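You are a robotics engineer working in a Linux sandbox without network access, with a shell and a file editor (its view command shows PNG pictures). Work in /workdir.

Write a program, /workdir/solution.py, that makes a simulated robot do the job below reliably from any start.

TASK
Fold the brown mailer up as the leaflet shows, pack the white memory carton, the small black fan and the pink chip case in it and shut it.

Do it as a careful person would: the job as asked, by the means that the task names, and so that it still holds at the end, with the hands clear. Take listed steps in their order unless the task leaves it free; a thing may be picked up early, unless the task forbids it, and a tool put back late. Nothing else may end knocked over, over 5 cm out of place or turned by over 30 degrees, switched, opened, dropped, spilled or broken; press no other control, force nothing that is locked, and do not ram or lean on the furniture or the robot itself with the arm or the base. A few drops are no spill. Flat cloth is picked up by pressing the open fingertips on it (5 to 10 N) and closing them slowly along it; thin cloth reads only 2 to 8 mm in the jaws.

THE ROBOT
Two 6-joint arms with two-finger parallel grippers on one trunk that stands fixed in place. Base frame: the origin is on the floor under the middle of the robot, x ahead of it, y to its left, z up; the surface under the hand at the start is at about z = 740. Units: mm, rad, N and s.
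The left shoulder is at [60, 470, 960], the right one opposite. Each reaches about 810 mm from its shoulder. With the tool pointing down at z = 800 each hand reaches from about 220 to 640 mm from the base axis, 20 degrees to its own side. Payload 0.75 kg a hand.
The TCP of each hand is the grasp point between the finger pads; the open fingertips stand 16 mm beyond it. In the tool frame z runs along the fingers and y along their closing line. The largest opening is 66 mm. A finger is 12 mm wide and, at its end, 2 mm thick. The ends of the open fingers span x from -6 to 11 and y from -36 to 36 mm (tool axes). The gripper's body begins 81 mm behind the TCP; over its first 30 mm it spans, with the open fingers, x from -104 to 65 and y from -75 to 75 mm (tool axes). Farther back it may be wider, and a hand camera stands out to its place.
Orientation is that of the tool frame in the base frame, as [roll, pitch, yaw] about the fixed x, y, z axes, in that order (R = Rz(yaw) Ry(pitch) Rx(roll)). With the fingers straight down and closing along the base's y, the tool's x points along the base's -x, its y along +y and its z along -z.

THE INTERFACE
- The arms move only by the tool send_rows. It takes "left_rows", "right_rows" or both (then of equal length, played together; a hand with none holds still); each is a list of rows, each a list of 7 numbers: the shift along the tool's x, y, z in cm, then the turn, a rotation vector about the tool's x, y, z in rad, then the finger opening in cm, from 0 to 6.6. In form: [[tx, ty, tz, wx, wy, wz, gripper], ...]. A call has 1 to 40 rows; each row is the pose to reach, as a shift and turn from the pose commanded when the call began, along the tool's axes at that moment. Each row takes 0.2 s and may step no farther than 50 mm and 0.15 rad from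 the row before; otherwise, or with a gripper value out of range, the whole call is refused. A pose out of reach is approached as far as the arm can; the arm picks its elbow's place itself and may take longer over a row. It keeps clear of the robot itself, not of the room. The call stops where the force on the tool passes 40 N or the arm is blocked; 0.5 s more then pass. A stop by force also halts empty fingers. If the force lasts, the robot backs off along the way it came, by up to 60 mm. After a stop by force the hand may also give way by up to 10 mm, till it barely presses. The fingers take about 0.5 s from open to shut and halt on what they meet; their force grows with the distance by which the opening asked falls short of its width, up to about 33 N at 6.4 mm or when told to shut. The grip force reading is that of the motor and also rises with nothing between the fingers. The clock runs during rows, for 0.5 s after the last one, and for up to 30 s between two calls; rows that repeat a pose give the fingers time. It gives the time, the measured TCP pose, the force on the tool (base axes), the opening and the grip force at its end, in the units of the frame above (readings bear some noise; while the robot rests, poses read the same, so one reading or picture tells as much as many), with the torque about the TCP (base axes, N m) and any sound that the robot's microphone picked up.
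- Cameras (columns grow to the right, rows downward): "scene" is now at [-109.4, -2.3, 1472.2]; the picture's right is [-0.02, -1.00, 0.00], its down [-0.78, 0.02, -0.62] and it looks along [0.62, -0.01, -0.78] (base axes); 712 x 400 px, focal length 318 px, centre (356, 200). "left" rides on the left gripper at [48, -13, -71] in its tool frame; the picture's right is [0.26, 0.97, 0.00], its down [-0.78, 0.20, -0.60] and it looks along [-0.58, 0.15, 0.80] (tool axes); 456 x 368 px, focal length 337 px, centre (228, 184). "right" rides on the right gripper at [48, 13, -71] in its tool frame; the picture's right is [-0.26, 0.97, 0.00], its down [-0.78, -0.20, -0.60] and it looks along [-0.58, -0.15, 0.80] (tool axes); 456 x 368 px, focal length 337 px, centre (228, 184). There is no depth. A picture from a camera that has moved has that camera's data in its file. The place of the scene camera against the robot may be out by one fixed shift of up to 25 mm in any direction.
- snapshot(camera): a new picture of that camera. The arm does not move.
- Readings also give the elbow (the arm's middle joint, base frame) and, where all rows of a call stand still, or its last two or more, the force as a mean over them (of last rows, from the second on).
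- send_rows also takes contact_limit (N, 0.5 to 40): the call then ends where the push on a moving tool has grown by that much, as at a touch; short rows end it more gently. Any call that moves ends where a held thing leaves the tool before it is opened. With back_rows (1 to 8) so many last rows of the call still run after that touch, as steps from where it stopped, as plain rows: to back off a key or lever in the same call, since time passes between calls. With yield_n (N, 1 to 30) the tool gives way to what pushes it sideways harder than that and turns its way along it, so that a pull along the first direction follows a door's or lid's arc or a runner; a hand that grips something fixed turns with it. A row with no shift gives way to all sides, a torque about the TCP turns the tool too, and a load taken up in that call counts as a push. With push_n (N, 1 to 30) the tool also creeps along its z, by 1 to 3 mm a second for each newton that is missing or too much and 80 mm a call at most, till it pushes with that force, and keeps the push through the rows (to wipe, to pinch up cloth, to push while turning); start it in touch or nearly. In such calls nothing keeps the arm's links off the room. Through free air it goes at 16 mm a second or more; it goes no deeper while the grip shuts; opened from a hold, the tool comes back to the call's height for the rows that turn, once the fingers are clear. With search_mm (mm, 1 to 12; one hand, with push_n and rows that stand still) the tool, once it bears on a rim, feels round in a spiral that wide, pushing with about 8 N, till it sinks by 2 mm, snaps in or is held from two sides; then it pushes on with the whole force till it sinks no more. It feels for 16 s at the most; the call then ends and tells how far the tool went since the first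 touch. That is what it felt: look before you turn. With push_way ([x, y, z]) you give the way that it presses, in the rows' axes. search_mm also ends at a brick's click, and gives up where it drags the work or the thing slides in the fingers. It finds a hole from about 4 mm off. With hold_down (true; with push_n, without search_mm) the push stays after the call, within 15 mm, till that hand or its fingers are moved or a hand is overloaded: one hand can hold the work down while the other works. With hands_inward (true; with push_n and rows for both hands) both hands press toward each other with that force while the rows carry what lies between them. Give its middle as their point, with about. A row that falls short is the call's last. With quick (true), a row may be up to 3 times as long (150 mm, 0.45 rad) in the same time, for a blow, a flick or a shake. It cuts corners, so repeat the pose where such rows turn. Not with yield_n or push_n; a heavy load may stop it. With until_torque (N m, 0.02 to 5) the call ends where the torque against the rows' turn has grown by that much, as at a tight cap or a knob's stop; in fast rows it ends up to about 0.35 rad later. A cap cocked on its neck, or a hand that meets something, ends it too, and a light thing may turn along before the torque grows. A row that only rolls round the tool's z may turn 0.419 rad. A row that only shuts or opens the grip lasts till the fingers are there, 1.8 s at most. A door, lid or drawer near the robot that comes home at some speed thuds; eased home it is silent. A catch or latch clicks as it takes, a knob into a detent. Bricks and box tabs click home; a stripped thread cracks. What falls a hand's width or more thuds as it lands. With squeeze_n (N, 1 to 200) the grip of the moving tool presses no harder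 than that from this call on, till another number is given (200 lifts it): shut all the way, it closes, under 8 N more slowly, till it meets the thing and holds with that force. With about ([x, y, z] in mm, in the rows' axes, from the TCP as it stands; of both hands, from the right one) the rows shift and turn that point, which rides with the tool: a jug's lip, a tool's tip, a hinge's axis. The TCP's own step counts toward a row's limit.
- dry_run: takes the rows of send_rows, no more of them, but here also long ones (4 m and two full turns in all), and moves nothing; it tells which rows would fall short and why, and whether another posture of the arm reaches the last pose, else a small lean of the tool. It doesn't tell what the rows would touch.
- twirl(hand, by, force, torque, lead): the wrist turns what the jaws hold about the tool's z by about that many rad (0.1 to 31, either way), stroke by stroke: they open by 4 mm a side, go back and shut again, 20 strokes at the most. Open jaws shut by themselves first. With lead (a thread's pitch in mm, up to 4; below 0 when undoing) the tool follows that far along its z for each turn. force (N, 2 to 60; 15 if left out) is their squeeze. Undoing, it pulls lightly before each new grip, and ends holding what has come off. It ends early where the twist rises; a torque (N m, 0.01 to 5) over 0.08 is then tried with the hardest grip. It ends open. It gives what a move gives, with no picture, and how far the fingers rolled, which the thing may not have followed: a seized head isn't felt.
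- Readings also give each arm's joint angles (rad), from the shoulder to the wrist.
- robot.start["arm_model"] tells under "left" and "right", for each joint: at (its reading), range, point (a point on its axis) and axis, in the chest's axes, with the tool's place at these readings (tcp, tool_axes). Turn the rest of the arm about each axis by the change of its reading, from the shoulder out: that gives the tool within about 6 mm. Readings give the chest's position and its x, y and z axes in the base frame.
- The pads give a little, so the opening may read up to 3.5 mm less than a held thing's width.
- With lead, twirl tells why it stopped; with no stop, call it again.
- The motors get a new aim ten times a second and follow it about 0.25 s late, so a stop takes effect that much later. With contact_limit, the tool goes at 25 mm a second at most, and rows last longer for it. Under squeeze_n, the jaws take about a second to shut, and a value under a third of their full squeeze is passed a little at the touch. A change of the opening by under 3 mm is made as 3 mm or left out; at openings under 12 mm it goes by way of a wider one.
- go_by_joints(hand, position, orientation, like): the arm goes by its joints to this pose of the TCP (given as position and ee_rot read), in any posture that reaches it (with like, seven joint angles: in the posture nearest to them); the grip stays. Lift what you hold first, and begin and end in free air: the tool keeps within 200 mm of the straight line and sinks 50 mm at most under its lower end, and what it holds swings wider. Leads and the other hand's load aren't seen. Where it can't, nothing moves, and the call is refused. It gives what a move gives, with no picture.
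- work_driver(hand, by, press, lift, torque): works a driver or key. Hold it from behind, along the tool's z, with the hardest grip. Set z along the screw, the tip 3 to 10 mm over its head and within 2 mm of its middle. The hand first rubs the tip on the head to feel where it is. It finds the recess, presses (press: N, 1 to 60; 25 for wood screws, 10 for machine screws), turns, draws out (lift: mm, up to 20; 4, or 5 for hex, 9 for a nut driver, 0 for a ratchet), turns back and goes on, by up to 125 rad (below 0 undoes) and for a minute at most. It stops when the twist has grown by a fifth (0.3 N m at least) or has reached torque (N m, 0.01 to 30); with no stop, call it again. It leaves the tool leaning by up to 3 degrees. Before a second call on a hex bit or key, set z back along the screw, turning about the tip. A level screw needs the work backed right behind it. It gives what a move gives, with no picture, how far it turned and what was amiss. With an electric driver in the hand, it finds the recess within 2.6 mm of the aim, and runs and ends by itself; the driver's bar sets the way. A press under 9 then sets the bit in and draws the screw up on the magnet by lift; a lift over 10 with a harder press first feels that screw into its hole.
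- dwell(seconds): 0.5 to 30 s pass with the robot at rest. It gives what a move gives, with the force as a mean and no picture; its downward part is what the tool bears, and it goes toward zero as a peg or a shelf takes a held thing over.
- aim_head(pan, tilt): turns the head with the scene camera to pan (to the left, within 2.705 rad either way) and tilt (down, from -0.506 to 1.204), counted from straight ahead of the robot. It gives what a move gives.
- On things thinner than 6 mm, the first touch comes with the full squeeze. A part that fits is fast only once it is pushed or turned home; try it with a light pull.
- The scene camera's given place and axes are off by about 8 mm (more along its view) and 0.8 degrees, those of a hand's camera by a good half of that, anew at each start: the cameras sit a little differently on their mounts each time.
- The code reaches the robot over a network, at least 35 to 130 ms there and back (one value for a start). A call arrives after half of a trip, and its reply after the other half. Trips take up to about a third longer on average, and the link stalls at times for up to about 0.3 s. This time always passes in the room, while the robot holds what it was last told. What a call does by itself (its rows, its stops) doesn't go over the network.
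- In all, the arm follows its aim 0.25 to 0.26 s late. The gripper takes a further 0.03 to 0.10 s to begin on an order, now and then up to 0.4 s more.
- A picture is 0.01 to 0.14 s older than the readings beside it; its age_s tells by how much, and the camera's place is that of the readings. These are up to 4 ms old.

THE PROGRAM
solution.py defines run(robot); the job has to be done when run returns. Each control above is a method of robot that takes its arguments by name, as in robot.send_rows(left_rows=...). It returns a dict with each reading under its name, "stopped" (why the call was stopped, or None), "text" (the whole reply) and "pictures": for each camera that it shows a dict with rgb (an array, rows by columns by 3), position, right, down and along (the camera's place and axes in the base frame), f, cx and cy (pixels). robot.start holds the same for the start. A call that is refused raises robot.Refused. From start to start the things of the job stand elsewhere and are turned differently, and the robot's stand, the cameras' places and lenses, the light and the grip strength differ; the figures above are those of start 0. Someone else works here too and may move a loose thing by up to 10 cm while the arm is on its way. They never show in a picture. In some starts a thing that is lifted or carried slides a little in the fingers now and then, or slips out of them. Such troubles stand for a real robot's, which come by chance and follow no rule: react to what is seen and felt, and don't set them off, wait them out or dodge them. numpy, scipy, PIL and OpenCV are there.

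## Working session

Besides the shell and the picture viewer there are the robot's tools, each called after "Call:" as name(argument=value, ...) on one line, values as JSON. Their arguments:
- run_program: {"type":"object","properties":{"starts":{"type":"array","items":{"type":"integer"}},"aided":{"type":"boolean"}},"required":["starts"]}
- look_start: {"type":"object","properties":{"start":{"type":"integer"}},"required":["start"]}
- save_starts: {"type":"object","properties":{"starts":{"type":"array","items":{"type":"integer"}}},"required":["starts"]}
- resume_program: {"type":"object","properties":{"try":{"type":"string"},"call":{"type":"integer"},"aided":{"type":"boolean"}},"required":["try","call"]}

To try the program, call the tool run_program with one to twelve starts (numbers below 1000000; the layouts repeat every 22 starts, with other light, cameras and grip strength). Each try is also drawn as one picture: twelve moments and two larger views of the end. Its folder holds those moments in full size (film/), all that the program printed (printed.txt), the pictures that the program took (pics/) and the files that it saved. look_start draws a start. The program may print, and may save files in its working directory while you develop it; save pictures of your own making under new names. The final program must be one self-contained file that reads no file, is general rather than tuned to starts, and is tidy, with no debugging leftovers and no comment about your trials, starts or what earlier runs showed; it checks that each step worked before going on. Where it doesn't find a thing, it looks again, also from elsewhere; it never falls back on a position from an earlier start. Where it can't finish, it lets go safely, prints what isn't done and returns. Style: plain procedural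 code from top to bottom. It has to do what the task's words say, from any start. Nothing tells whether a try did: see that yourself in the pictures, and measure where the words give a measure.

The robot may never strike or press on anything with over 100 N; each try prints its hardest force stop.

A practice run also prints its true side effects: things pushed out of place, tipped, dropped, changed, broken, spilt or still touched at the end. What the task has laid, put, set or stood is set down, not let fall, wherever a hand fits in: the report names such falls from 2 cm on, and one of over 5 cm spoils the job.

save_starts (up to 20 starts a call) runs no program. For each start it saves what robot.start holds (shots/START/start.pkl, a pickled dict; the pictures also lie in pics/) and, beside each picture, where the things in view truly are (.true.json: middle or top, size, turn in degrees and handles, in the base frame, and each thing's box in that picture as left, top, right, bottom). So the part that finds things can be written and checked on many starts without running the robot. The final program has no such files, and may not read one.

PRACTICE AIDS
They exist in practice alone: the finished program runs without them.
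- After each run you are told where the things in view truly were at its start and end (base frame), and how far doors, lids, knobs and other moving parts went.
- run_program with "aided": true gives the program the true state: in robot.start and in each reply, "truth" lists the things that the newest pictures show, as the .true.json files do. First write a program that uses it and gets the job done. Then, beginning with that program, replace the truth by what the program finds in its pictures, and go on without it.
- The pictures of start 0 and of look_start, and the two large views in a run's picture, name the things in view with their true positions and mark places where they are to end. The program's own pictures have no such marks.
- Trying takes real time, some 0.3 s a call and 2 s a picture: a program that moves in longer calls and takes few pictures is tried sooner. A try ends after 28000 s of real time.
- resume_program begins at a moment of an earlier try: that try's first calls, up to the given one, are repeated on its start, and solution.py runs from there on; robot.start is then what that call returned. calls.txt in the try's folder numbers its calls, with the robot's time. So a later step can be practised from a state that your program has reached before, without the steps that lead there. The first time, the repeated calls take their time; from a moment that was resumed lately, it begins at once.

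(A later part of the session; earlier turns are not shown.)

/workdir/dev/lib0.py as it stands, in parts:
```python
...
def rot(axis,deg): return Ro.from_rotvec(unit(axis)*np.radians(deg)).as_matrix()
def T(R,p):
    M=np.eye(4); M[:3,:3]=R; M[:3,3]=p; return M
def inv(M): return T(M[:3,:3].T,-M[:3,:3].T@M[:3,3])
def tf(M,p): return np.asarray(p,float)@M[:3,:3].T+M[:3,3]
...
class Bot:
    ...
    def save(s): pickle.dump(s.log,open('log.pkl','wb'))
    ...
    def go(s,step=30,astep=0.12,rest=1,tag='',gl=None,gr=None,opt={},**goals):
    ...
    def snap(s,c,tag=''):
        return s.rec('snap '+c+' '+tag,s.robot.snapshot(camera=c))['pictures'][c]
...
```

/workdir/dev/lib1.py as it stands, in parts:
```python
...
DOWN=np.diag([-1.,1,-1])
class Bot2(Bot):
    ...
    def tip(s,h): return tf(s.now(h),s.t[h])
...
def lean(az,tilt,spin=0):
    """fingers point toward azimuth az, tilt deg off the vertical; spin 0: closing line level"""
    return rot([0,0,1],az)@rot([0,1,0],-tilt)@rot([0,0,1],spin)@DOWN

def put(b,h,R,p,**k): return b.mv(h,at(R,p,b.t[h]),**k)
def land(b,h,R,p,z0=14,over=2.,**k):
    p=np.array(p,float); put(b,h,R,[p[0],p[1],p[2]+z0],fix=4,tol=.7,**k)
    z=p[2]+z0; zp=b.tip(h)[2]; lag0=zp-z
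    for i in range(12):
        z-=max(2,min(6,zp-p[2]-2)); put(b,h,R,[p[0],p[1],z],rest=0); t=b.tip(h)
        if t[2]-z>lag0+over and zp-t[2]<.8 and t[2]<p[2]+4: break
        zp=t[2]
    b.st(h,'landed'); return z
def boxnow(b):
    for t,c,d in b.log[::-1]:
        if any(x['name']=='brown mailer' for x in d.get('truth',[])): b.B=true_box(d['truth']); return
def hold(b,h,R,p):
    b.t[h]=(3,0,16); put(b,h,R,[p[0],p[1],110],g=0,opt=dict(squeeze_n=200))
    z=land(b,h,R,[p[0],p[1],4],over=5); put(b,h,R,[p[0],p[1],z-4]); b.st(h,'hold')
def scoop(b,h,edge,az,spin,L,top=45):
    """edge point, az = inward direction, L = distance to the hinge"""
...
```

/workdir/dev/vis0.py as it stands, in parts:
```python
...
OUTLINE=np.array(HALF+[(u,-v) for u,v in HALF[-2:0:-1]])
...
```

```bash
cd /workdir; ls; ls dev runs; cat dev/lib0.py
```

```text
dev
pics
runs
shots
solution.py
start0
tmp
dev:
e1.py
e2.py
e3.py
e4.py
e5.py
fitout.py
ident.py
ident2.py
lib0.py
lib1.py
mont.py
rect.py
vis0.py

runs:
002_start0
003_start0
004_start0
005_start3
005_start6
006_start6
007_start6
008_start6
009_start6
010_start6
011_start6
012_start6
013_start6
import numpy as np, cv2, pickle, time
from scipy.spatial.transform import Rotation as Ro
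np.set_printoptions(precision=2,suppress=True,linewidth=200)
HANDS=('left','right')
def unit(v):
    v=np.array(v,float); return v/np.linalg.norm(v)
def rot(axis,deg): return Ro.from_rotvec(unit(axis)*np.radians(deg)).as_matrix()
def T(R,p):
    M=np.eye(4); M[:3,:3]=R; M[:3,3]=p; return M
def inv(M): return T(M[:3,:3].T,-M[:3,:3].T@M[:3,3])
def tf(M,p): return np.asarray(p,float)@M[:3,:3].T+M[:3,3]
def reading(r,h): return T(Ro.from_euler('xyz',r[h+'_ee_rot']).as_matrix(),r[h+'_position'])
def frame(z,y=None,x=None):
    z=unit(z)
    if y is not None:
        x=unit(np.cross(y,z))
    else:
        x=unit(np.array(x,float)-z*np.dot(x,z))
    return np.c_[x,np.cross(z,x),z]
J=[0,1,3,4,5,6]
def rodr(w):
    return cv2.Rodrigues(np.asarray(w,float))[0]
class Kin:
    def __init__(s,start,h):
        m=start['arm_model'][h]
        s.at=np.array(m['at'])[J]; s.rng=np.array(m['range'])[J]
        s.pt=np.array(m['point'])[J]+[0,0,960]; s.ax=np.array([unit(m['axis'][j]) for j in J])
        U,_,V=np.linalg.svd(np.array(m['tool_axes']).T)
        s.M=T(U@V,np.array(m['tcp'])+[0,0,960])
    def fk(s,q,full=False):
        A=np.eye(4); P=[];X=[]
        for i in range(6):
            P.append(tf(A,s.pt[i])); X.append(A[:3,:3]@s.ax[i])
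            R=rodr(s.ax[i]*(q[i]-s.at[i])); A=A@T(R,s.pt[i]-R@s.pt[i])
        M=A@s.M
        return (M,np.array(P),np.array(X)) if full else M
    def jac(s,q):
        M,P,X=s.fk(q,True)
        return M,np.vstack([np.cross(X,M[:3,3]-P).T,X.T])
    def ik(s,G,q=None,it=60):
        q=np.array(s.at if q is None else q,float)
        for _ in range(it):
            M,Jc=s.jac(q); Jc[3:]*=200
            e=np.r_[G[:3,3]-M[:3,3],200*Ro.from_matrix(G[:3,:3]@M[:3,:3].T).as_rotvec()]
            if np.linalg.norm(e)<0.05: break
            d=np.linalg.solve(Jc.T@Jc+25*np.eye(6),Jc.T@e)
            d*=min(1,0.3/np.abs(d).max())
            q=np.clip(q+d,s.rng[:,0]+0.03,s.rng[:,1]-0.03)
        return q,np.linalg.norm(e)
def camT(p):
    U,_,V=np.linalg.svd(np.c_[p['right'],p['down'],p['along']])
    return T(U@V,p['position'])
class Bot:
    def __init__(s,robot):
        s.robot=robot; s.r=robot.start
        s.cmd={h:reading(s.r,h) for h in HANDS}; s.g={h:s.r[h+'_gripper_width']/10 for h in HANDS}
        s.log=[]; s.n=0
    def rec(s,tag,r):
        s.n+=1
        if 'left_position' in r: s.r=r
        d={k:v for k,v in r.items()}
        s.log.append((tag,{h:s.cmd[h].copy() for h in HANDS},d))
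        if r.get('stopped'): print('STOPPED',tag,r['stopped'])
        return r
    def save(s): pickle.dump(s.log,open('log.pkl','wb'))
    def path(s,h,goals,step,astep):
        out=[];A=s.cmd[h]
        for G in goals:
            d=G[:3,3]-A[:3,3]; w=Ro.from_matrix(A[:3,:3].T@G[:3,:3]).as_rotvec()
            n=int(max(np.linalg.norm(d)/step,np.linalg.norm(w)/astep)-1e-6)+1
            out+=[T(A[:3,:3]@rodr(w*(i+1)/n),A[:3,3]+d*(i+1)/n) for i in range(n)]; A=G
        return out
    def go(s,step=30,astep=0.12,rest=1,tag='',gl=None,gr=None,opt={},**goals):
        for h,g in (('left',gl),('right',gr)):
            if g is not None:
                s.g[h]=g; goals.setdefault(h,s.cmd[h])
        P={h:s.path(h,G if isinstance(G,list) else [G],step,astep) for h,G in goals.items()}
        n=max(map(len,P.values()))+rest
        for h in P: P[h]+=[P[h][-1]]*(n-len(P[h]))
        for i in range(0,n,40):
            rows={}
            for h in P:
                I=inv(s.cmd[h]); rows[h+'_rows']=[[float(x) for x in np.r_[(I@M)[:3,3]/10,Ro.from_matrix((I@M)[:3,:3]).as_rotvec(),s.g[h]]] for M in P[h][i:i+40]]
            r=s.robot.send_rows(**rows,**opt)
            for h in P: s.cmd[h]=P[h][i:i+40][-1]
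            s.rec(tag,r)
            if r['stopped']: break
        return r
    def snap(s,c,tag=''):
        return s.rec('snap '+c+' '+tag,s.robot.snapshot(camera=c))['pictures'][c]
    def show(s,h,tag=''):
        M=reading(s.r,h); C=s.cmd[h]
        print(s.n,tag,h,'t',s.r['t'],'pos',M[:3,3],'off',M[:3,3]-C[:3,3],np.degrees(Ro.from_matrix(M[:3,:3]@C[:3,:3].T).as_rotvec()),'F',s.r.get(h+'_mean force',s.r[h+'_force']),'w',s.r[h+'_gripper_width'])
def true_box(truth):
    D={t['name']:t for t in truth}; m=D['brown mailer']; a=np.radians(m['yaw']+90)
    return T(rot([0,0,1],np.degrees(a)),[m['centre'][0],m['centre'][1],740])
def angles(truth):
    return {t['name'][13:]:t['now'] for t in truth if 'now' in t and t['name'].startswith('brown')}
CAM={'left':T(frame([-0.58,0.15,0.80],x=[0.26,0.97,0]),[48,-13,-71]),'right':T(frame([-0.58,-0.15,0.80],x=[-0.26,0.97,0]),[48,13,-71])}
```

```bash
cd /workdir; cat dev/lib1.py; cat dev/vis0.py; cat dev/e4.py; cat dev/e5.py; cat dev/mont.py
```

```text
OFF={'left':np.radians([-0.7,0.02,-0.28,3.23,-0.63,-0.36]),'right':np.radians([-0.23,-0.22,0.06,0.69,0.08,-3.04])}
DOWN=np.diag([-1.,1,-1])
class Bot2(Bot):
    def __init__(s,robot,start=None):
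        Bot.__init__(s,robot); s.K={h:Kin(start or robot.start,h) for h in HANDS}
        s.t={h:(2,0,16) for h in HANDS}; s.out=open('out.txt','w'); s.B=true_box(robot.start['truth']); s.corr={h:np.zeros(6) for h in HANDS}
    def q(s,h): return s.K[h].ik(reading(s.r,h),np.array(s.r[h+'_joint angles'])[J])[0]
    def now(s,h): return inv(s.B)@s.K[h].fk(s.q(h)+OFF[h])
    def tip(s,h): return tf(s.now(h),s.t[h])
    def want(s,h,G):
        q,e=s.K[h].ik(s.B@G,s.q(h))
        if e>1: print('IK FAIL',h,e,q,G[:3,3])
        return q-OFF[h]
    def mv(s,h,G,g=None,fix=0,tol=1.,**k):
        Gs=G if isinstance(G,list) else [G]
        if g is not None: s.g[h]=g
        s.go(**{h:[s.K[h].fk(s.want(h,G)+s.corr[h]) for G in Gs]},**k)
        for i in range(fix):
            qd=s.want(h,Gs[-1]); e=qd-s.q(h); err=tf(s.now(h),[0,0,16])-tf(Gs[-1],[0,0,16])
            if np.linalg.norm(err)<tol: break
            s.corr[h]=np.clip(s.corr[h]+e,-.06,.06)
            s.go(**{h:s.K[h].fk(qd+s.corr[h])},rest=0)
        return s.r
    def st(s,h,tag=''):
        tr=s.log[-1][2].get('truth',[]); A={''.join(w[0] if w not in('wing','wall') else w[:2] for w in k.split()):v for k,v in angles(tr).items() if abs(v)>.6}
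        m=[t for t in tr if t['name']=='brown mailer']
        print(s.n,tag,h[0],'tip',s.tip(h).round(1),'cmd',tf(inv(s.B)@s.K[h].fk(s.K[h].ik(s.cmd[h],s.q(h))[0]+OFF[h]),s.t[h]).round(1),'g',s.r[h+'_gripper_width'],s.r[h+'_grasp_force'],'F',(np.array(s.r[h+'_force'])@s.B[:3,:3]).round(0),A,(tf(inv(s.B),m[0]['centre']).round(0),m[0]['yaw'],m[0]['tilt']) if m else '',*[l for l in s.r['text'].split('\n') if not l.startswith(('left_','right_','t:','chest','head','left joints','right joints','stops so'))],file=s.out,flush=True)
def at(R,p,t=(2,0,16)): return T(R,np.array(p,float)-R@np.array(t,float))
def lean(az,tilt,spin=0):
    """fingers point toward azimuth az, tilt deg off the vertical; spin 0: closing line level"""
    return rot([0,0,1],az)@rot([0,1,0],-tilt)@rot([0,0,1],spin)@DOWN

def put(b,h,R,p,**k): return b.mv(h,at(R,p,b.t[h]),**k)
def land(b,h,R,p,z0=14,over=2.,**k):
    p=np.array(p,float); put(b,h,R,[p[0],p[1],p[2]+z0],fix=4,tol=.7,**k)
    z=p[2]+z0; zp=b.tip(h)[2]; lag0=zp-z
    for i in range(12):
        z-=max(2,min(6,zp-p[2]-2)); put(b,h,R,[p[0],p[1],z],rest=0); t=b.tip(h)
        if t[2]-z>lag0+over and zp-t[2]<.8 and t[2]<p[2]+4: break
        zp=t[2]
    b.st(h,'landed'); return z
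def boxnow(b):
    for t,c,d in b.log[::-1]:
        if any(x['name']=='brown mailer' for x in d.get('truth',[])): b.B=true_box(d['truth']); return
def hold(b,h,R,p):
    b.t[h]=(3,0,16); put(b,h,R,[p[0],p[1],110],g=0,opt=dict(squeeze_n=200))
    z=land(b,h,R,[p[0],p[1],4],over=5); put(b,h,R,[p[0],p[1],z-4]); b.st(h,'hold')
def scoop(b,h,edge,az,spin,L,top=45):
    """edge point, az = inward direction, L = distance to the hinge"""
    R=lean(az,5,spin); sg=-np.sign(R[2,1]); b.t[h]=(3,sg*33,16); n=rot([0,0,1],az)[:,0]; e=np.r_[edge,0]-3*n; Z=np.array([0,0,1.])
    put(b,h,R,e+Z*110,g=6.6,opt=dict(squeeze_n=200))
    z=land(b,h,R,e,over=1); put(b,h,R,e+Z*(z+4))
    b.go(**{'g'+h[0]:0},opt=dict(squeeze_n=3),rest=6); b.st(h,'closed')
    for z in range(5,top+1,8):
        put(b,h,R,e+Z*z+n*(2+z*.15+L-np.sqrt(L*L-max(0,z-8)**2))); b.st(h,z)
    return R
from scipy.ndimage import map_coordinates
from scipy.optimize import least_squares
CARD=2.6
HALF=[(-111,0),(-113,6),(-118,9.5),(-122,10.5),(-122,95.5),(-119,96),(-119,123),(-104,149.8),(-66,149.8),(-60.5,150),(-60.5,162.3),(-56.5,162.3),(-56.5,168),(-53.2,229.2),(-42,229.2),(-40,231.5),(-22,231.5),(-20,229.2),(20,229.2),(22,231.5),(40,231.5),(42,229.2),(53.2,229.2),(56.5,168),(56.5,162.3),(60.5,162.3),(60.5,150),(66,149.8),(104,149.8),(119,123),(119,96),(122,95.5),(123,88),(125.3,94),(129.2,104.6),(136,114),(144.8,123),(158,132.8),(172.4,141),(211.3,141),(229.5,88),(237,88),(237,82.5),(273,82.5),(283,79.7),(290.7,72.3),(293.7,61.5),(293.7,0)]
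OUTLINE=np.array(HALF+[(u,-v) for u,v in HALF[-2:0:-1]])
SLOTS=[np.array([(a,c),(b,c),(b,d),(a,d)]) for a,b in ((18.7,43.3),(-43.3,-18.7)) for c,d in ((89.4,93.9),(-93.9,-89.4))]
def rim_points():
    P=[];N=[]
    for poly in [OUTLINE]+SLOTS:
        for a,b in zip(poly,np.roll(poly,-1,0)):
            L=np.linalg.norm(b-a)
            if L<4 or (L<7 and poly is OUTLINE): continue
            n=max(1,int(L/4)); t=(b-a)/L
            for i in range(n): P.append(np.r_[a+(b-a)*(i+1)/(n+1),CARD]); N.append([-t[1],t[0],0])
    return np.array(P),np.array(N)
RIM,RIMN=rim_points()
def proj(C,p,P):
    q=(np.asarray(P,float)-C[:3,3])@C[:3,:3]
    return q[...,:2]/np.maximum(q[...,2:],1)*p['f']+[p['cx']-.5,p['cy']-.5]
def tint(p):
    if 'tint' not in p:
        im=cv2.GaussianBlur(p['rgb'].astype(np.float32),(0,0),.7)
        p['tint']=np.log((im[...,0]+12)/(im[...,2]+12)); p['light']=im.mean(2)
    return p['tint'],p['light']
def rim_match(p,C,rad):
    F,V=tint(p); H,W=F.shape
    uv=proj(C,p,RIM); tt=proj(C,p,RIM+np.cross(RIMN,[0,0,1]))-uv
    n=np.c_[-tt[:,1],tt[:,0]]; n/=np.linalg.norm(n,axis=1)[:,None]+1e-9
    n*=np.sign(((proj(C,p,RIM+RIMN)-uv)*n).sum(1))[:,None]
    s=np.arange(-rad,rad+.01,.5 if rad>6 else .25); X=uv[:,None]+s[None,:,None]*n[:,None]
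    f=lambda I,o: map_coordinates(I,[X[...,1]+o*n[:,None,1],X[...,0]+o*n[:,None,0]],order=1,mode='nearest')
    lim=.45*np.percentile(V[::4,::4],70)
    G=(f(F,-1)-f(F,1))*(f(V,2.5)>lim)*(f(V,-2.5)>lim)*(X[...,0]>2)*(X[...,0]<W-3)*(X[...,1]>2)*(X[...,1]<H-3)
    k=G.argmax(1); ok=(G.max(1)>.12)&(k>0)&(k<len(s)-1)
    return RIM[ok],(uv+s[k,None]*n)[ok],n[ok]
def upd(C,x): return C@T(rodr(x[:3]),x[3:6])
def rim_fit(p,C0):
    x=np.zeros(6)
    for rad in (45,30,20,10,5,3,2.5):
        P,uv,n=rim_match(p,upd(C0,x),rad)
        w=np.array([30,30,30,.1,.1,.1])*(rad/2 if rad>6 else .2)
        o=least_squares(lambda x:np.r_[((proj(upd(C0,x),p,P)-uv)*n).sum(1),x*w],x,loss='cauchy',f_scale=rad/5,x_scale=[.004]*3+[1]*3,max_nfev=12); x=o.x
    return upd(C0,x),(P,uv,n),np.median(np.abs(o.fun[:-6])),np.linalg.inv(o.jac.T@o.jac)
def run(robot):
    b=Bot2(robot); Z=np.array([0,0,1.])
    hold(b,'right',lean(90,20),[35,-40])
    b.snap('scene')
    R=scoop(b,'left',[-122,55],0,-90,63); b.snap('scene')
    p=b.tip('left'); put(b,'left',R,p+[-10,0,0],g=6.6,opt=dict(squeeze_n=200)); b.st('left','open')
    put(b,'left',R,[-135,55,70]); put(b,'left',R,[-135,55,10],fix=2); b.st('left','low')
    for a in (60,90,110,130,150,170):
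        path=[at(R,[-59-52*np.cos(np.radians(x))-2*np.sin(np.radians(x)),55,1+52*np.sin(np.radians(x))-2*np.cos(np.radians(x))],b.t['left']) for x in range(20 if a==60 else 40,a+1,10)]
        b.mv('left',path,fix=2,step=15); b.st('left',a); b.snap('scene')
        b.mv('left',path[::-1]+[at(R,[-125,55,40],b.t['left'])],step=20); b.st('left','back')
        if a==110:
            b.snap('left')
    b.snap('scene')
    b.save()
def run(robot):
    b=Bot2(robot); Z=np.array([0,0,1.]); import re
    def dry(**P):
        rows={}
        for h in P:
            I=inv(b.cmd[h]); rows[h+'_rows']=[[float(x) for x in np.r_[(I@M)[:3,3]/10,Ro.from_matrix((I@M)[:3,:3]).as_rotvec(),b.g[h]]] for M in P[h]]
        return robot.dry_run(**rows)
    b.go(right=T(DOWN,[350,-350,1000]),left=T(DOWN,[380,150,950]))
    first=True
    for yaw in (0,-45,-90,45,90):
      for az,tilt in ((0,0),(0,20),(0,40),(180,20),(-90,30)):
        o=[]
        for z in (740,800):
            R=rot(rot([0,0,1],az)[:,1],-tilt)@rot([0,0,1],yaw)@DOWN
            r=dry(left=[at(R,[400-6*i,150,z]) for i in range(40)])
            if first: print(r.keys(),r['text'][:600],file=b.out); first=False
            m=re.search(r'row (\d+)',r['text']); o.append((400-6*(int(m.group(1))-1),'body' if 'body' in r['text'] else r['text'][:150]) if m else None)
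        print(yaw,az,tilt,o,file=b.out,flush=True)
    for yl,yr,tl in ((0,0,0),(0,0,20),(0,0,40),(-90,90,0),(-90,90,20),(-90,0,0)):
        RL=rot([1,0,0],-tl)@rot([0,0,1],yl)@DOWN; RR=rot([1,0,0],tl)@rot([0,0,1],yr)@DOWN
        b.go(left=at(RL,[360,130,850]),right=at(RR,[360,-130,850]))
        r=dry(left=[at(RL,[360,130-4*i,850]) for i in range(40)],right=[at(RR,[360,-130+4*i,850]) for i in range(40)])
        m=re.search(r'row (\d+)',r['text']); print('pair',yl,yr,tl,260-8*(int(m.group(1))-1) if m else None,r['text'][:200],file=b.out,flush=True)
    b.go(right=T(DOWN,[350,-350,1000]),left=T(DOWN,[380,150,950])); b.snap('scene')
    R=lean(0,0); b.t['left']=(3,0,16)
    put(b,'left',R,[0,30,100],g=6.6)
    z=land(b,'left',R,[0,30,3],over=4); b.st('left')
    for u,v,a in ((15,30,0),(30,30,0),(45,30,-6),(60,30,-13),(60,50,-13),(60,50,-25)):
        put(b,'left',lean(a,0),[u,v,z],step=8); b.st('left',(u,v,a))
    put(b,'left',lean(a,0),[u,v,60]); b.st('left')
    b.save()
import cv2,numpy as np,sys,glob
# usage: mont.py run cam scale cols [names...]
run=sorted(glob.glob(f'/workdir/runs/{sys.argv[1]}*'))[0]; cam=sys.argv[2]; sc=float(sys.argv[3]); cols=int(sys.argv[4])
fs=sorted(glob.glob(f'{run}/pics/*_{cam}.png'))[1:]
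if len(sys.argv)>5: fs=eval('fs['+sys.argv[5]+']') if ':' in sys.argv[5] else [fs[int(i)] for i in sys.argv[5].split(',')]
ims=[]
for f in fs:
    im=cv2.imread(f)
    if 'scene' in f:
        x0,y0,x1,y1=map(int,(sys.argv[6] if len(sys.argv)>6 else '150,80,450,320').split(',')); im=im[y0:y1,x0:x1]
    else: im=im[::-1,::-1]
    im=(255*(im/255.)**0.7).astype(np.uint8)
    im=cv2.resize(im,None,fx=sc,fy=sc,interpolation=cv2.INTER_CUBIC if sc>1 else cv2.INTER_AREA)
    cv2.putText(im,f.split('/')[-1][:-4],(4,14),0,0.5,(0,255,255),1); ims.append(im)
H=max(i.shape[0] for i in ims);W=max(i.shape[1] for i in ims)
ims=[np.pad(i,((0,H-i.shape[0]),(0,W-i.shape[1]),(0,0))) for i in ims]
while len(ims)%cols: ims.append(np.zeros_like(ims[0]))
cv2.imwrite('/workdir/tmp/a.png',np.vstack([np.hstack(ims[i:i+cols]) for i in range(0,len(ims),cols)]))
```

View /workdir/start0/pics/000_scene.png

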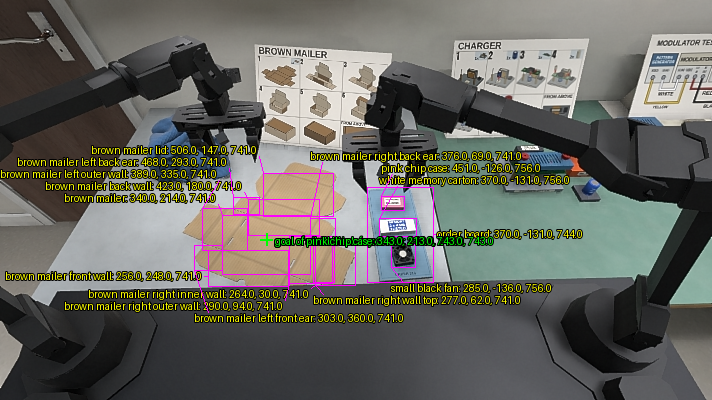

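```bash
cd /workdir; cat > tmp/lay.py <<'E'
import json,glob,pickle,numpy as np
for s in range(20):
    f=glob.glob(f'shots/{s}/pics/*scene.true.json')[0]; d=json.load(open(f))
    L=d if isinstance(d,list) else d.get('things',d)
    D={t['name']:t for t in L}
    m=D['brown mailer']; o=D.get('order board',{})
    st=pickle.load(open(f'shots/{s}/start.pkl','rb'))
    print(s,np.round(m['centre'][:2]),round(m['yaw']+90),'board',np.round(o.get('centre',[0,0])[:2]),o.get('yaw'),[ (k,np.round(v['centre'][:2]).tolist()) for k,v in D.items() if not k.startswith(('brown','order','goal','white mem','small bl','pink ch'))][:3])
print(json.dumps(L[:3])[:900]); print([t['name'] for t in L])
E
python3 tmp/lay.py; ls tmp pics shots/6 shots/6/pics; cat dev/ident2.py
```

```text
0 [340. 214.] -22 board [ 370. -131.] -86.0 []
1 [334. 189.] 28 board [0 0] None []
2 [384. 177.] 16 board [ 478. -255.] 60.0 []
3 [407. 193.] 0 board [ 469. -188.] -84.0 []
4 [405. 150.] 20 board [ 384. -255.] -125.0 []
5 [324. 231.] -6 board [ 486. -197.] 32.0 []
6 [341.  49.] 13 board [ 401. -261.] -85.0 []
7 [281. 207.] 27 board [0 0] None []
8 [317. 221.] 12 board [0 0] None []
9 [295. 278.] 3 board [ 445. -147.] 27.0 []
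10 [273. 107.] -18 board [ 429. -253.] -68.0 []
11 [316. 181.] 14 board [ 510. -237.] -176.0 [('red thumb nut', [578.0, -542.0])]
12 [299.  90.] 21 board [ 403. -336.] 160.0 []
13 [282. 190.] -22 board [ 499. -176.] -161.0 []
14 [400. 173.] 2 board [ 505. -231.] -85.0 []
15 [298.  75.] 8 board [ 419. -257.] -76.0 [('red thumb nut', [528.0, -592.0]), ('spacer sleeve', [528.0, -592.0])]
16 [373. 243.] 19 board [0 0] None []
17 [273. 163.] 25 board [ 410. -237.] -112.0 []
18 [409. 205.] 2 board [0 0] None []
19 [248.  62.] -12 board [0 0] None []
[{"name": "brown mailer", "centre": [248.0, 62.0, 741.0], "size": [196.0, 118.0, 3.0], "yaw": -102.0, "tilt": 0, "foot_top_z": [740.0, 743.0], "box": [318, 222, 405, 265]}, {"name": "white memory carton", "centre": [438.0, -331.0, 756.0], "size": [92.0, 40.0, 17.0], "yaw": -119.0, "tilt": 0, "foot_top_z": [748.0, 765.0], "box": [492, 188, 532, 217]}, {"name": "brown mailer inside", "top": [251.0, 61.0, 743.0], "size": [152.0, 91.0], "yaw": -102.0}]
['brown mailer', 'white memory carton', 'brown mailer inside', 'small black fan', 'pink chip case', 'brown mailer back wall', 'brown mailer lid', 'brown mailer right back ear', 'brown mailer right lid wing', 'brown mailer left back ear', 'brown mailer left lid wing', 'brown mailer right outer wall', 'brown mailer tuck flap', 'brown mailer right wall top', 'brown mailer left outer wall', 'brown mailer right inner wall']
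pics:

shots/6:
pics
start.pkl

shots/6/pics:
000_left.json
000_left.png
000_left.true.json
000_right.json
000_right.png
000_right.true.json
000_scene.json
000_scene.png
000_scene.true.json

tmp:
a.png
b.png
fit.pkl
ident.pkl
lay.py
m0.png
m12.png
m18.png
m6.png
exec(open('/workdir/dev/lib0.py').read());exec(open('/workdir/dev/vis0.py').read())
out=pickle.load(open('/workdir/tmp/ident.pkl','rb'))
def grav(K,q):
    M,P,X=K.fk(q,True)
    ms=[(1,.8,P[1]*.35+P[2]*.65),(2,.75,(P[2]+P[4])/2),(4,.12,P[4]*.7+P[5]*.3),(4,.25,P[5]),(5,.6,tf(M,[-10,0,-95]))]
    return np.array([sum(np.dot(np.cross((c-P[i])/1000,[0,0,-9.81*m]),X[i]) for k,m,c in ms if k>=i) for i in range(6)])
for (s,h),(rows,B) in out.items():
    st=pickle.load(open(f'/workdir/shots/{s}/start.pkl','rb')); K=Kin(st,h)
    rows=[r for r in rows if r['e']<.31 and len(r['m'][0])>75]
    for r in rows:
        r['qq']=K.ik(r['M'],r['q'])[0]; r['tau']=grav(K,r['qq']); r['sg']=np.sign(r['qq']-K.ik(r['cmd'],r['q'])[0])
    print(s,h,len(rows))
    for name in ('off',):
        def model(x,r):
            dq=x[:6]/57.3
            if name!='off': dq=dq+x[15:21]/57.3*r['tau']
            if name in('off+k+b','all'): dq=dq+x[21:27]/57.3*np.tanh(r['tau']/.03)
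            if name=='all': dq=dq+x[27:33]/57.3*r['sg']
            return T(rot([0,0,1],x[12]),[x[13],x[14],0])@K.fk(r['qq']+dq)@CAM[h]@T(rodr(x[6:9]/57.3),x[9:12])
        def res(x):
            o=[]
            for r in rows:
                P,uv,n=r['m']; o.append(((proj(inv(B)@model(x,r),r['p'],P[::3])-uv[::3])*n[::3]).sum(1))
            return np.concatenate(o+[x*np.r_[[.3]*6,[1]*3,[.3]*3,3,3,3,[.5]*18]])
        o=least_squares(res,np.zeros(33),loss='soft_l1',f_scale=1.,max_nfev=20); x=o.x
        tip=np.array([(model(x,r)@inv(CAM[h]))[:3,3]-(r['C']@inv(CAM[h]))[:3,3] for r in rows])
        print(name,'px',np.median(np.abs(o.fun)).round(2),'tip sd',tip.std(0),'off',x[:6],'cam',x[6:12],'k',x[15:21],'b',x[21:27],'fr',x[27:33])
        if name=='off' and (s,h)==(3,'right'):
            for r,t in zip(rows,tip): print(t,r['qq'],r['tau'],r['sg'],len(r['m'][0]),(r['M']-r['cmd'])[:3,3])
```

```bash
cd /workdir; cat > tmp/lay.py <<'E'
import json,glob,pickle,numpy as np,cv2
exec(open('dev/vis0.py').read().split('def rim_points')[0])
ims=[]
for s in range(20):
    D={}
    for f in glob.glob(f'shots/{s}/pics/*.true.json'):
        d=json.load(open(f)); D.update({t['name']:t for t in d})
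    m=D['brown mailer']; c=D.get('white memory carton')
    im=np.full((260,330,3),255,np.uint8); P=lambda p:np.int32(np.c_[165-np.array(p)[:,1]/4,240-np.array(p)[:,0]/4])
    def R(a): a=np.radians(a); return np.array([[np.cos(a),-np.sin(a)],[np.sin(a),np.cos(a)]])
    cv2.fillPoly(im,[P(OUTLINE@R(m['yaw']+90).T+m['centre'][:2])],(100,150,200))
    for k,t in D.items():
        if k.startswith(('brown','goal')) or 'centre' not in t: continue
        a,b=t['size'][:2]; cv2.polylines(im,[P(np.array([[-a,-b],[a,-b],[a,b],[-a,b]])/2@R(t['yaw']).T+t['centre'][:2])],True,(200,0,0))
    if c and 'order board' not in D: cv2.polylines(im,[P(np.array([[-65,-145],[65,-145],[65,145],[-65,145]])@R(c['yaw']).T+c['centre'][:2])],True,(0,0,200))
    cv2.line(im,(0,195),(330,195),(0,0,0)); cv2.line(im,(165,0),(165,260),(200,200,200))
    for y in (-470,470): cv2.circle(im,tuple(map(int,P([[60,y]])[0])),590//4,(0,180,0))
    cv2.putText(im,str(s),(4,14),0,.5,(0,0,0)); cv2.rectangle(im,(0,0),(329,259),(0,0,0)); ims.append(im)
cv2.imwrite('tmp/b.png',np.vstack([np.hstack(ims[i:i+5]) for i in range(0,20,5)]))
E
python3 tmp/lay.py; python3 dev/ident2.py | grep -v '^\[' | cut -c1-200
```

```text
6 left 19
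off px 0.39 tip sd [0.56 0.55 0.38] off [-0.7   0.02 -0.28  3.23 -0.63 -0.36] cam [-0.02 -0.1  -0.22  2.43  1.55  5.67] k [0. 0. 0. 0. 0. 0.] b [0. 0. 0. 0. 0. 0.] fr [0. 0. 0. 0. 0. 0.]
6 right 24
off px 0.38 tip sd [0.74 0.4  0.61] off [-0.23 -0.22  0.06  0.69  0.08 -3.04] cam [ 0.33 -0.09 -0.06 -4.39  0.27 -3.09] k [0. 0. 0. 0. 0. 0.] b [0. 0. 0. 0. 0. 0.] fr [0. 0. 0. 0. 0. 0.]
3 left 22
off px 0.37 tip sd [0.53 0.53 0.69] off [-1.74 -0.41  0.41  5.6  -0.49  1.94] cam [-0.01  0.08  0.03 -1.96 -3.08 -2.67] k [0. 0. 0. 0. 0. 0.] b [0. 0. 0. 0. 0. 0.] fr [0. 0. 0. 0. 0. 0.]
3 right 21
off px 0.96 tip sd [0.83 1.45 4.82] off [ 1.23  1.25 -1.62 -3.31  1.27  0.36] cam [ 0.7  -0.15 -0.28  2.76  3.55  3.48] k [0. 0. 0. 0. 0. 0.] b [0. 0. 0. 0. 0. 0.] fr [0. 0. 0. 0. 0. 0.]Traceback (most recent call last):
  File "/workdir/tmp/lay.py", line 7, in <module>
    d=json.load(open(f)); D.update({t['name']:t for t in d})
                                    ~^^^^^^^^
TypeError: string indices must be integers, not 'str'
```

View /workdir/tmp/b.png

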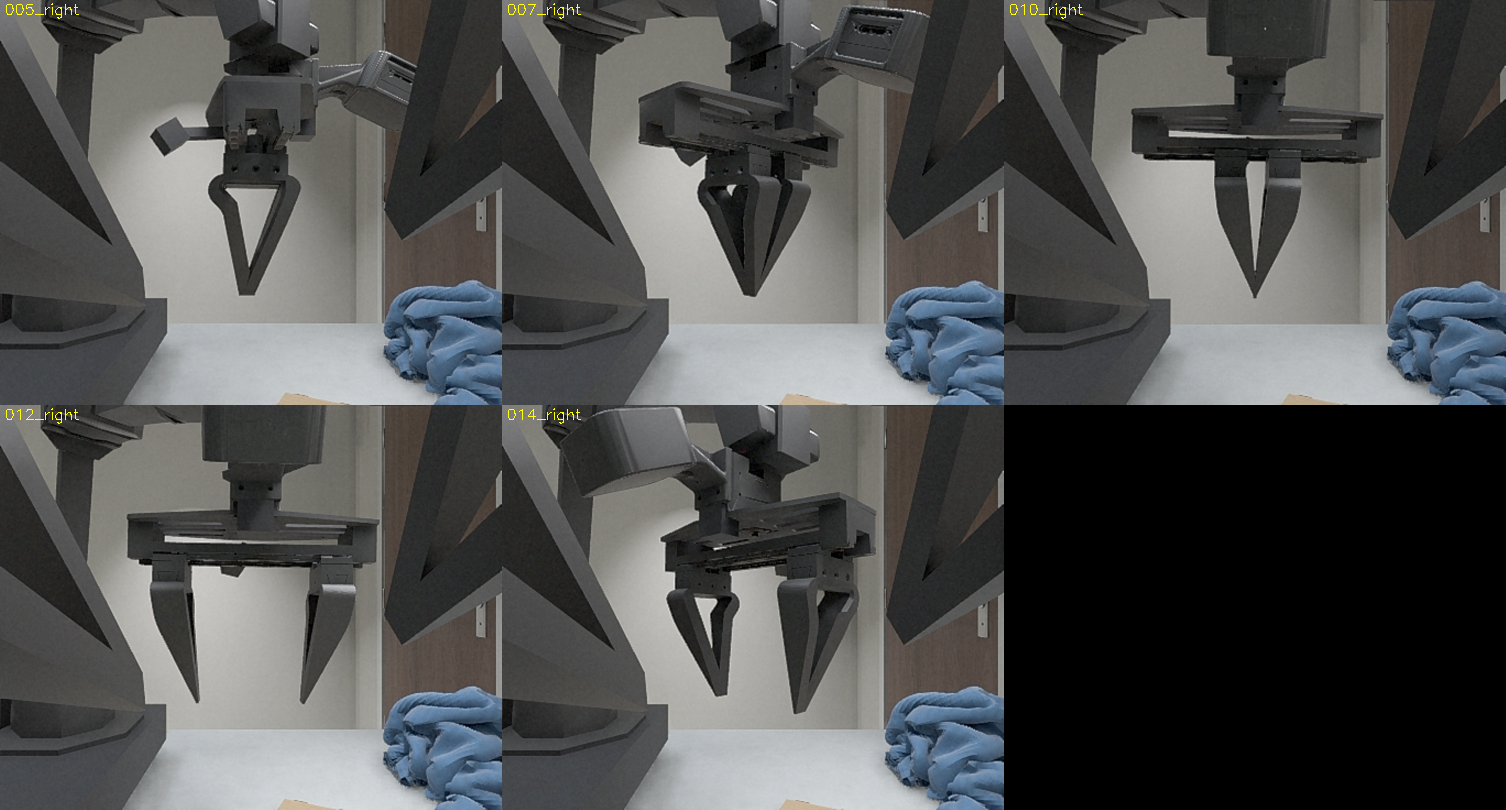

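```bash
cd /workdir; cp tmp/b.png tmp/gripper.png; sed -i "s/d=json.load(open(f)); D.update/d=json.load(open(f)); d=d if isinstance(d,list) else d['things']; D.update/" tmp/lay.py; python3 tmp/lay.py
```

```text
(no output)
```

View /workdir/tmp/b.png

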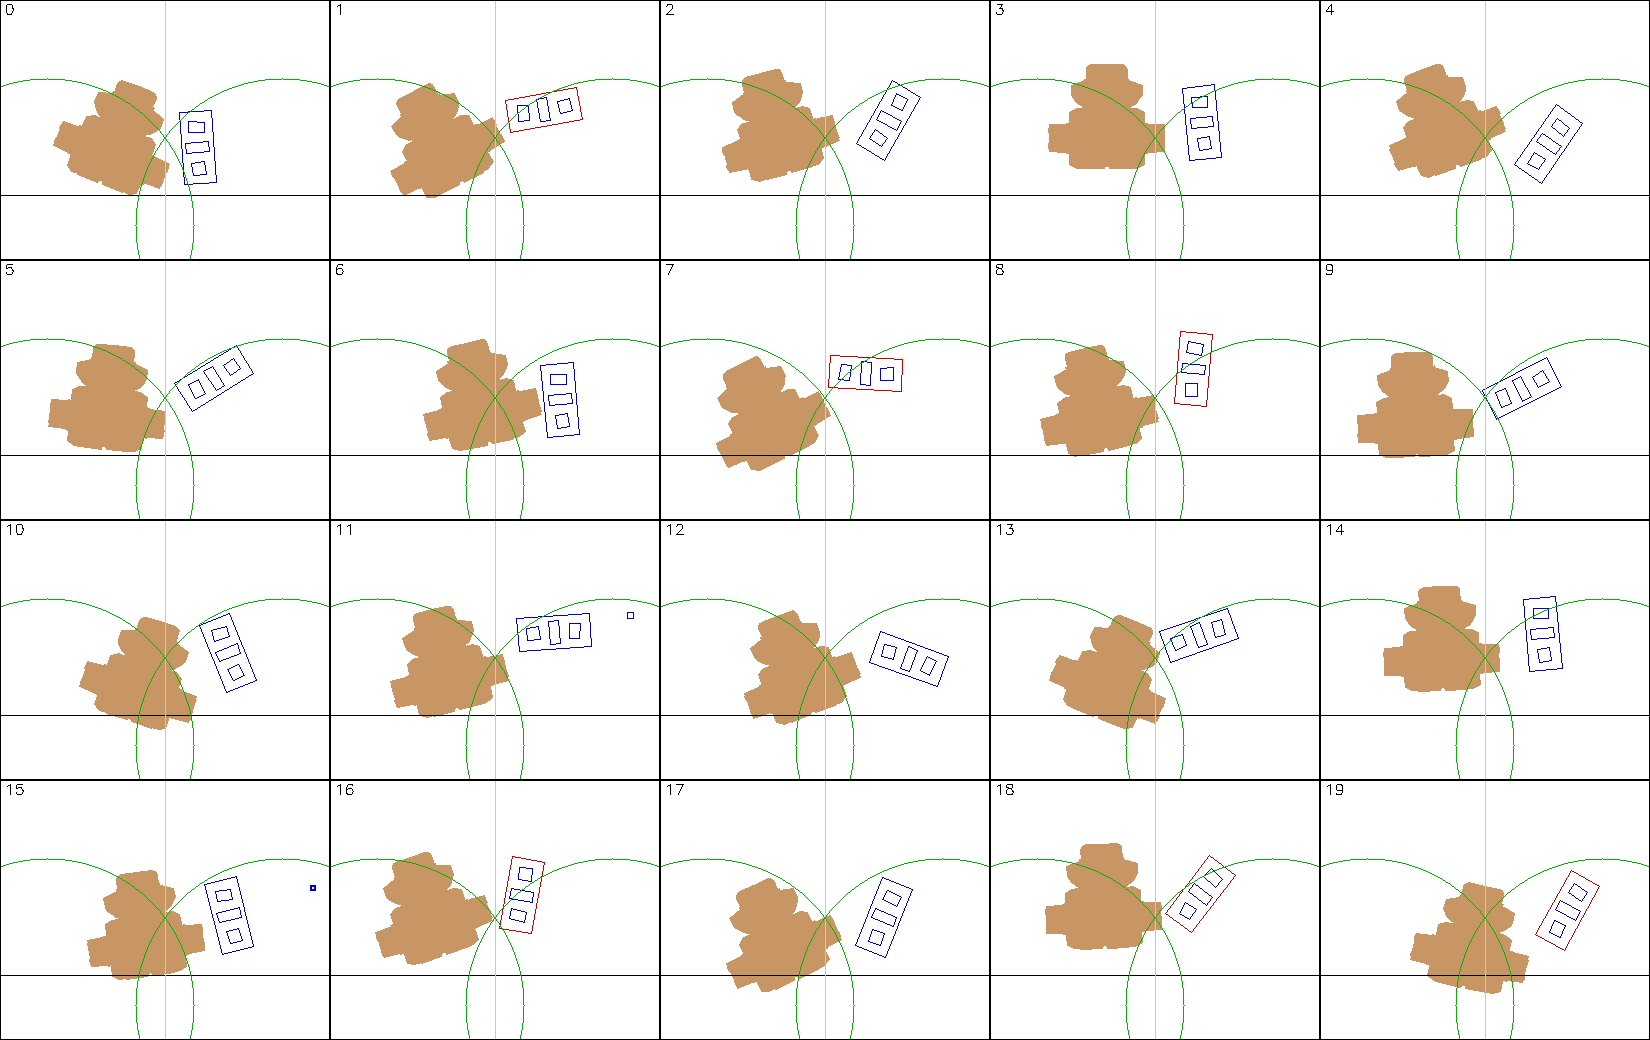

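```bash
cd /workdir; cat >> dev/lib1.py <<'E'
Z=np.array([0,0,1.])
def drag(b,h,x,y,yaw,at_uv=(0,30),press=9):
    for k in range(3):
        boxnow(b); G=inv(b.B)@T(rot(Z,yaw),[x,y,740]); a=np.degrees(np.arctan2(G[1,0],G[0,0]))
        print('drag',G[:3,3],a,file=b.out)
        if np.linalg.norm(G[:3,3])<8 and abs(a)<3: break
        R=lean(0,0); b.t[h]=(3,0,16); p=np.r_[at_uv,3.]
        put(b,h,R,p+Z*60,g=6.6,opt=dict(squeeze_n=200))
        z=land(b,h,R,p,over=4); p[2]=z-press; put(b,h,R,p); b.st(h,'pressed')
        put(b,h,lean(a,0),tf(G,p),step=6,astep=.04); b.st(h,'dragged')
        put(b,h,lean(a,0),tf(G,p)+Z*60); b.snap('scene')
    boxnow(b)
E
cat > dev/e6.py <<'E'
def run(robot):
    b=Bot2(robot)
    b.go(right=T(DOWN,[300,-300,1000]),left=T(DOWN,[380,150,950]))
    drag(b,'left',400,70,0)
    hold(b,'right',lean(90,30),[20,-60])
    b.snap('scene')
    R=scoop(b,'left',[-122,55],0,-90,63); b.snap('scene')
    p=b.tip('left'); put(b,'left',R,p+[-10,0,0],g=6.6,opt=dict(squeeze_n=200)); b.st('left','open')
    put(b,'left',R,[-135,55,70]); put(b,'left',R,[-135,55,10],fix=2); b.st('left','low')
    b.save()
E
cat dev/lib0.py dev/lib1.py dev/e6.py > solution.py
```

```text
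(no output)
```

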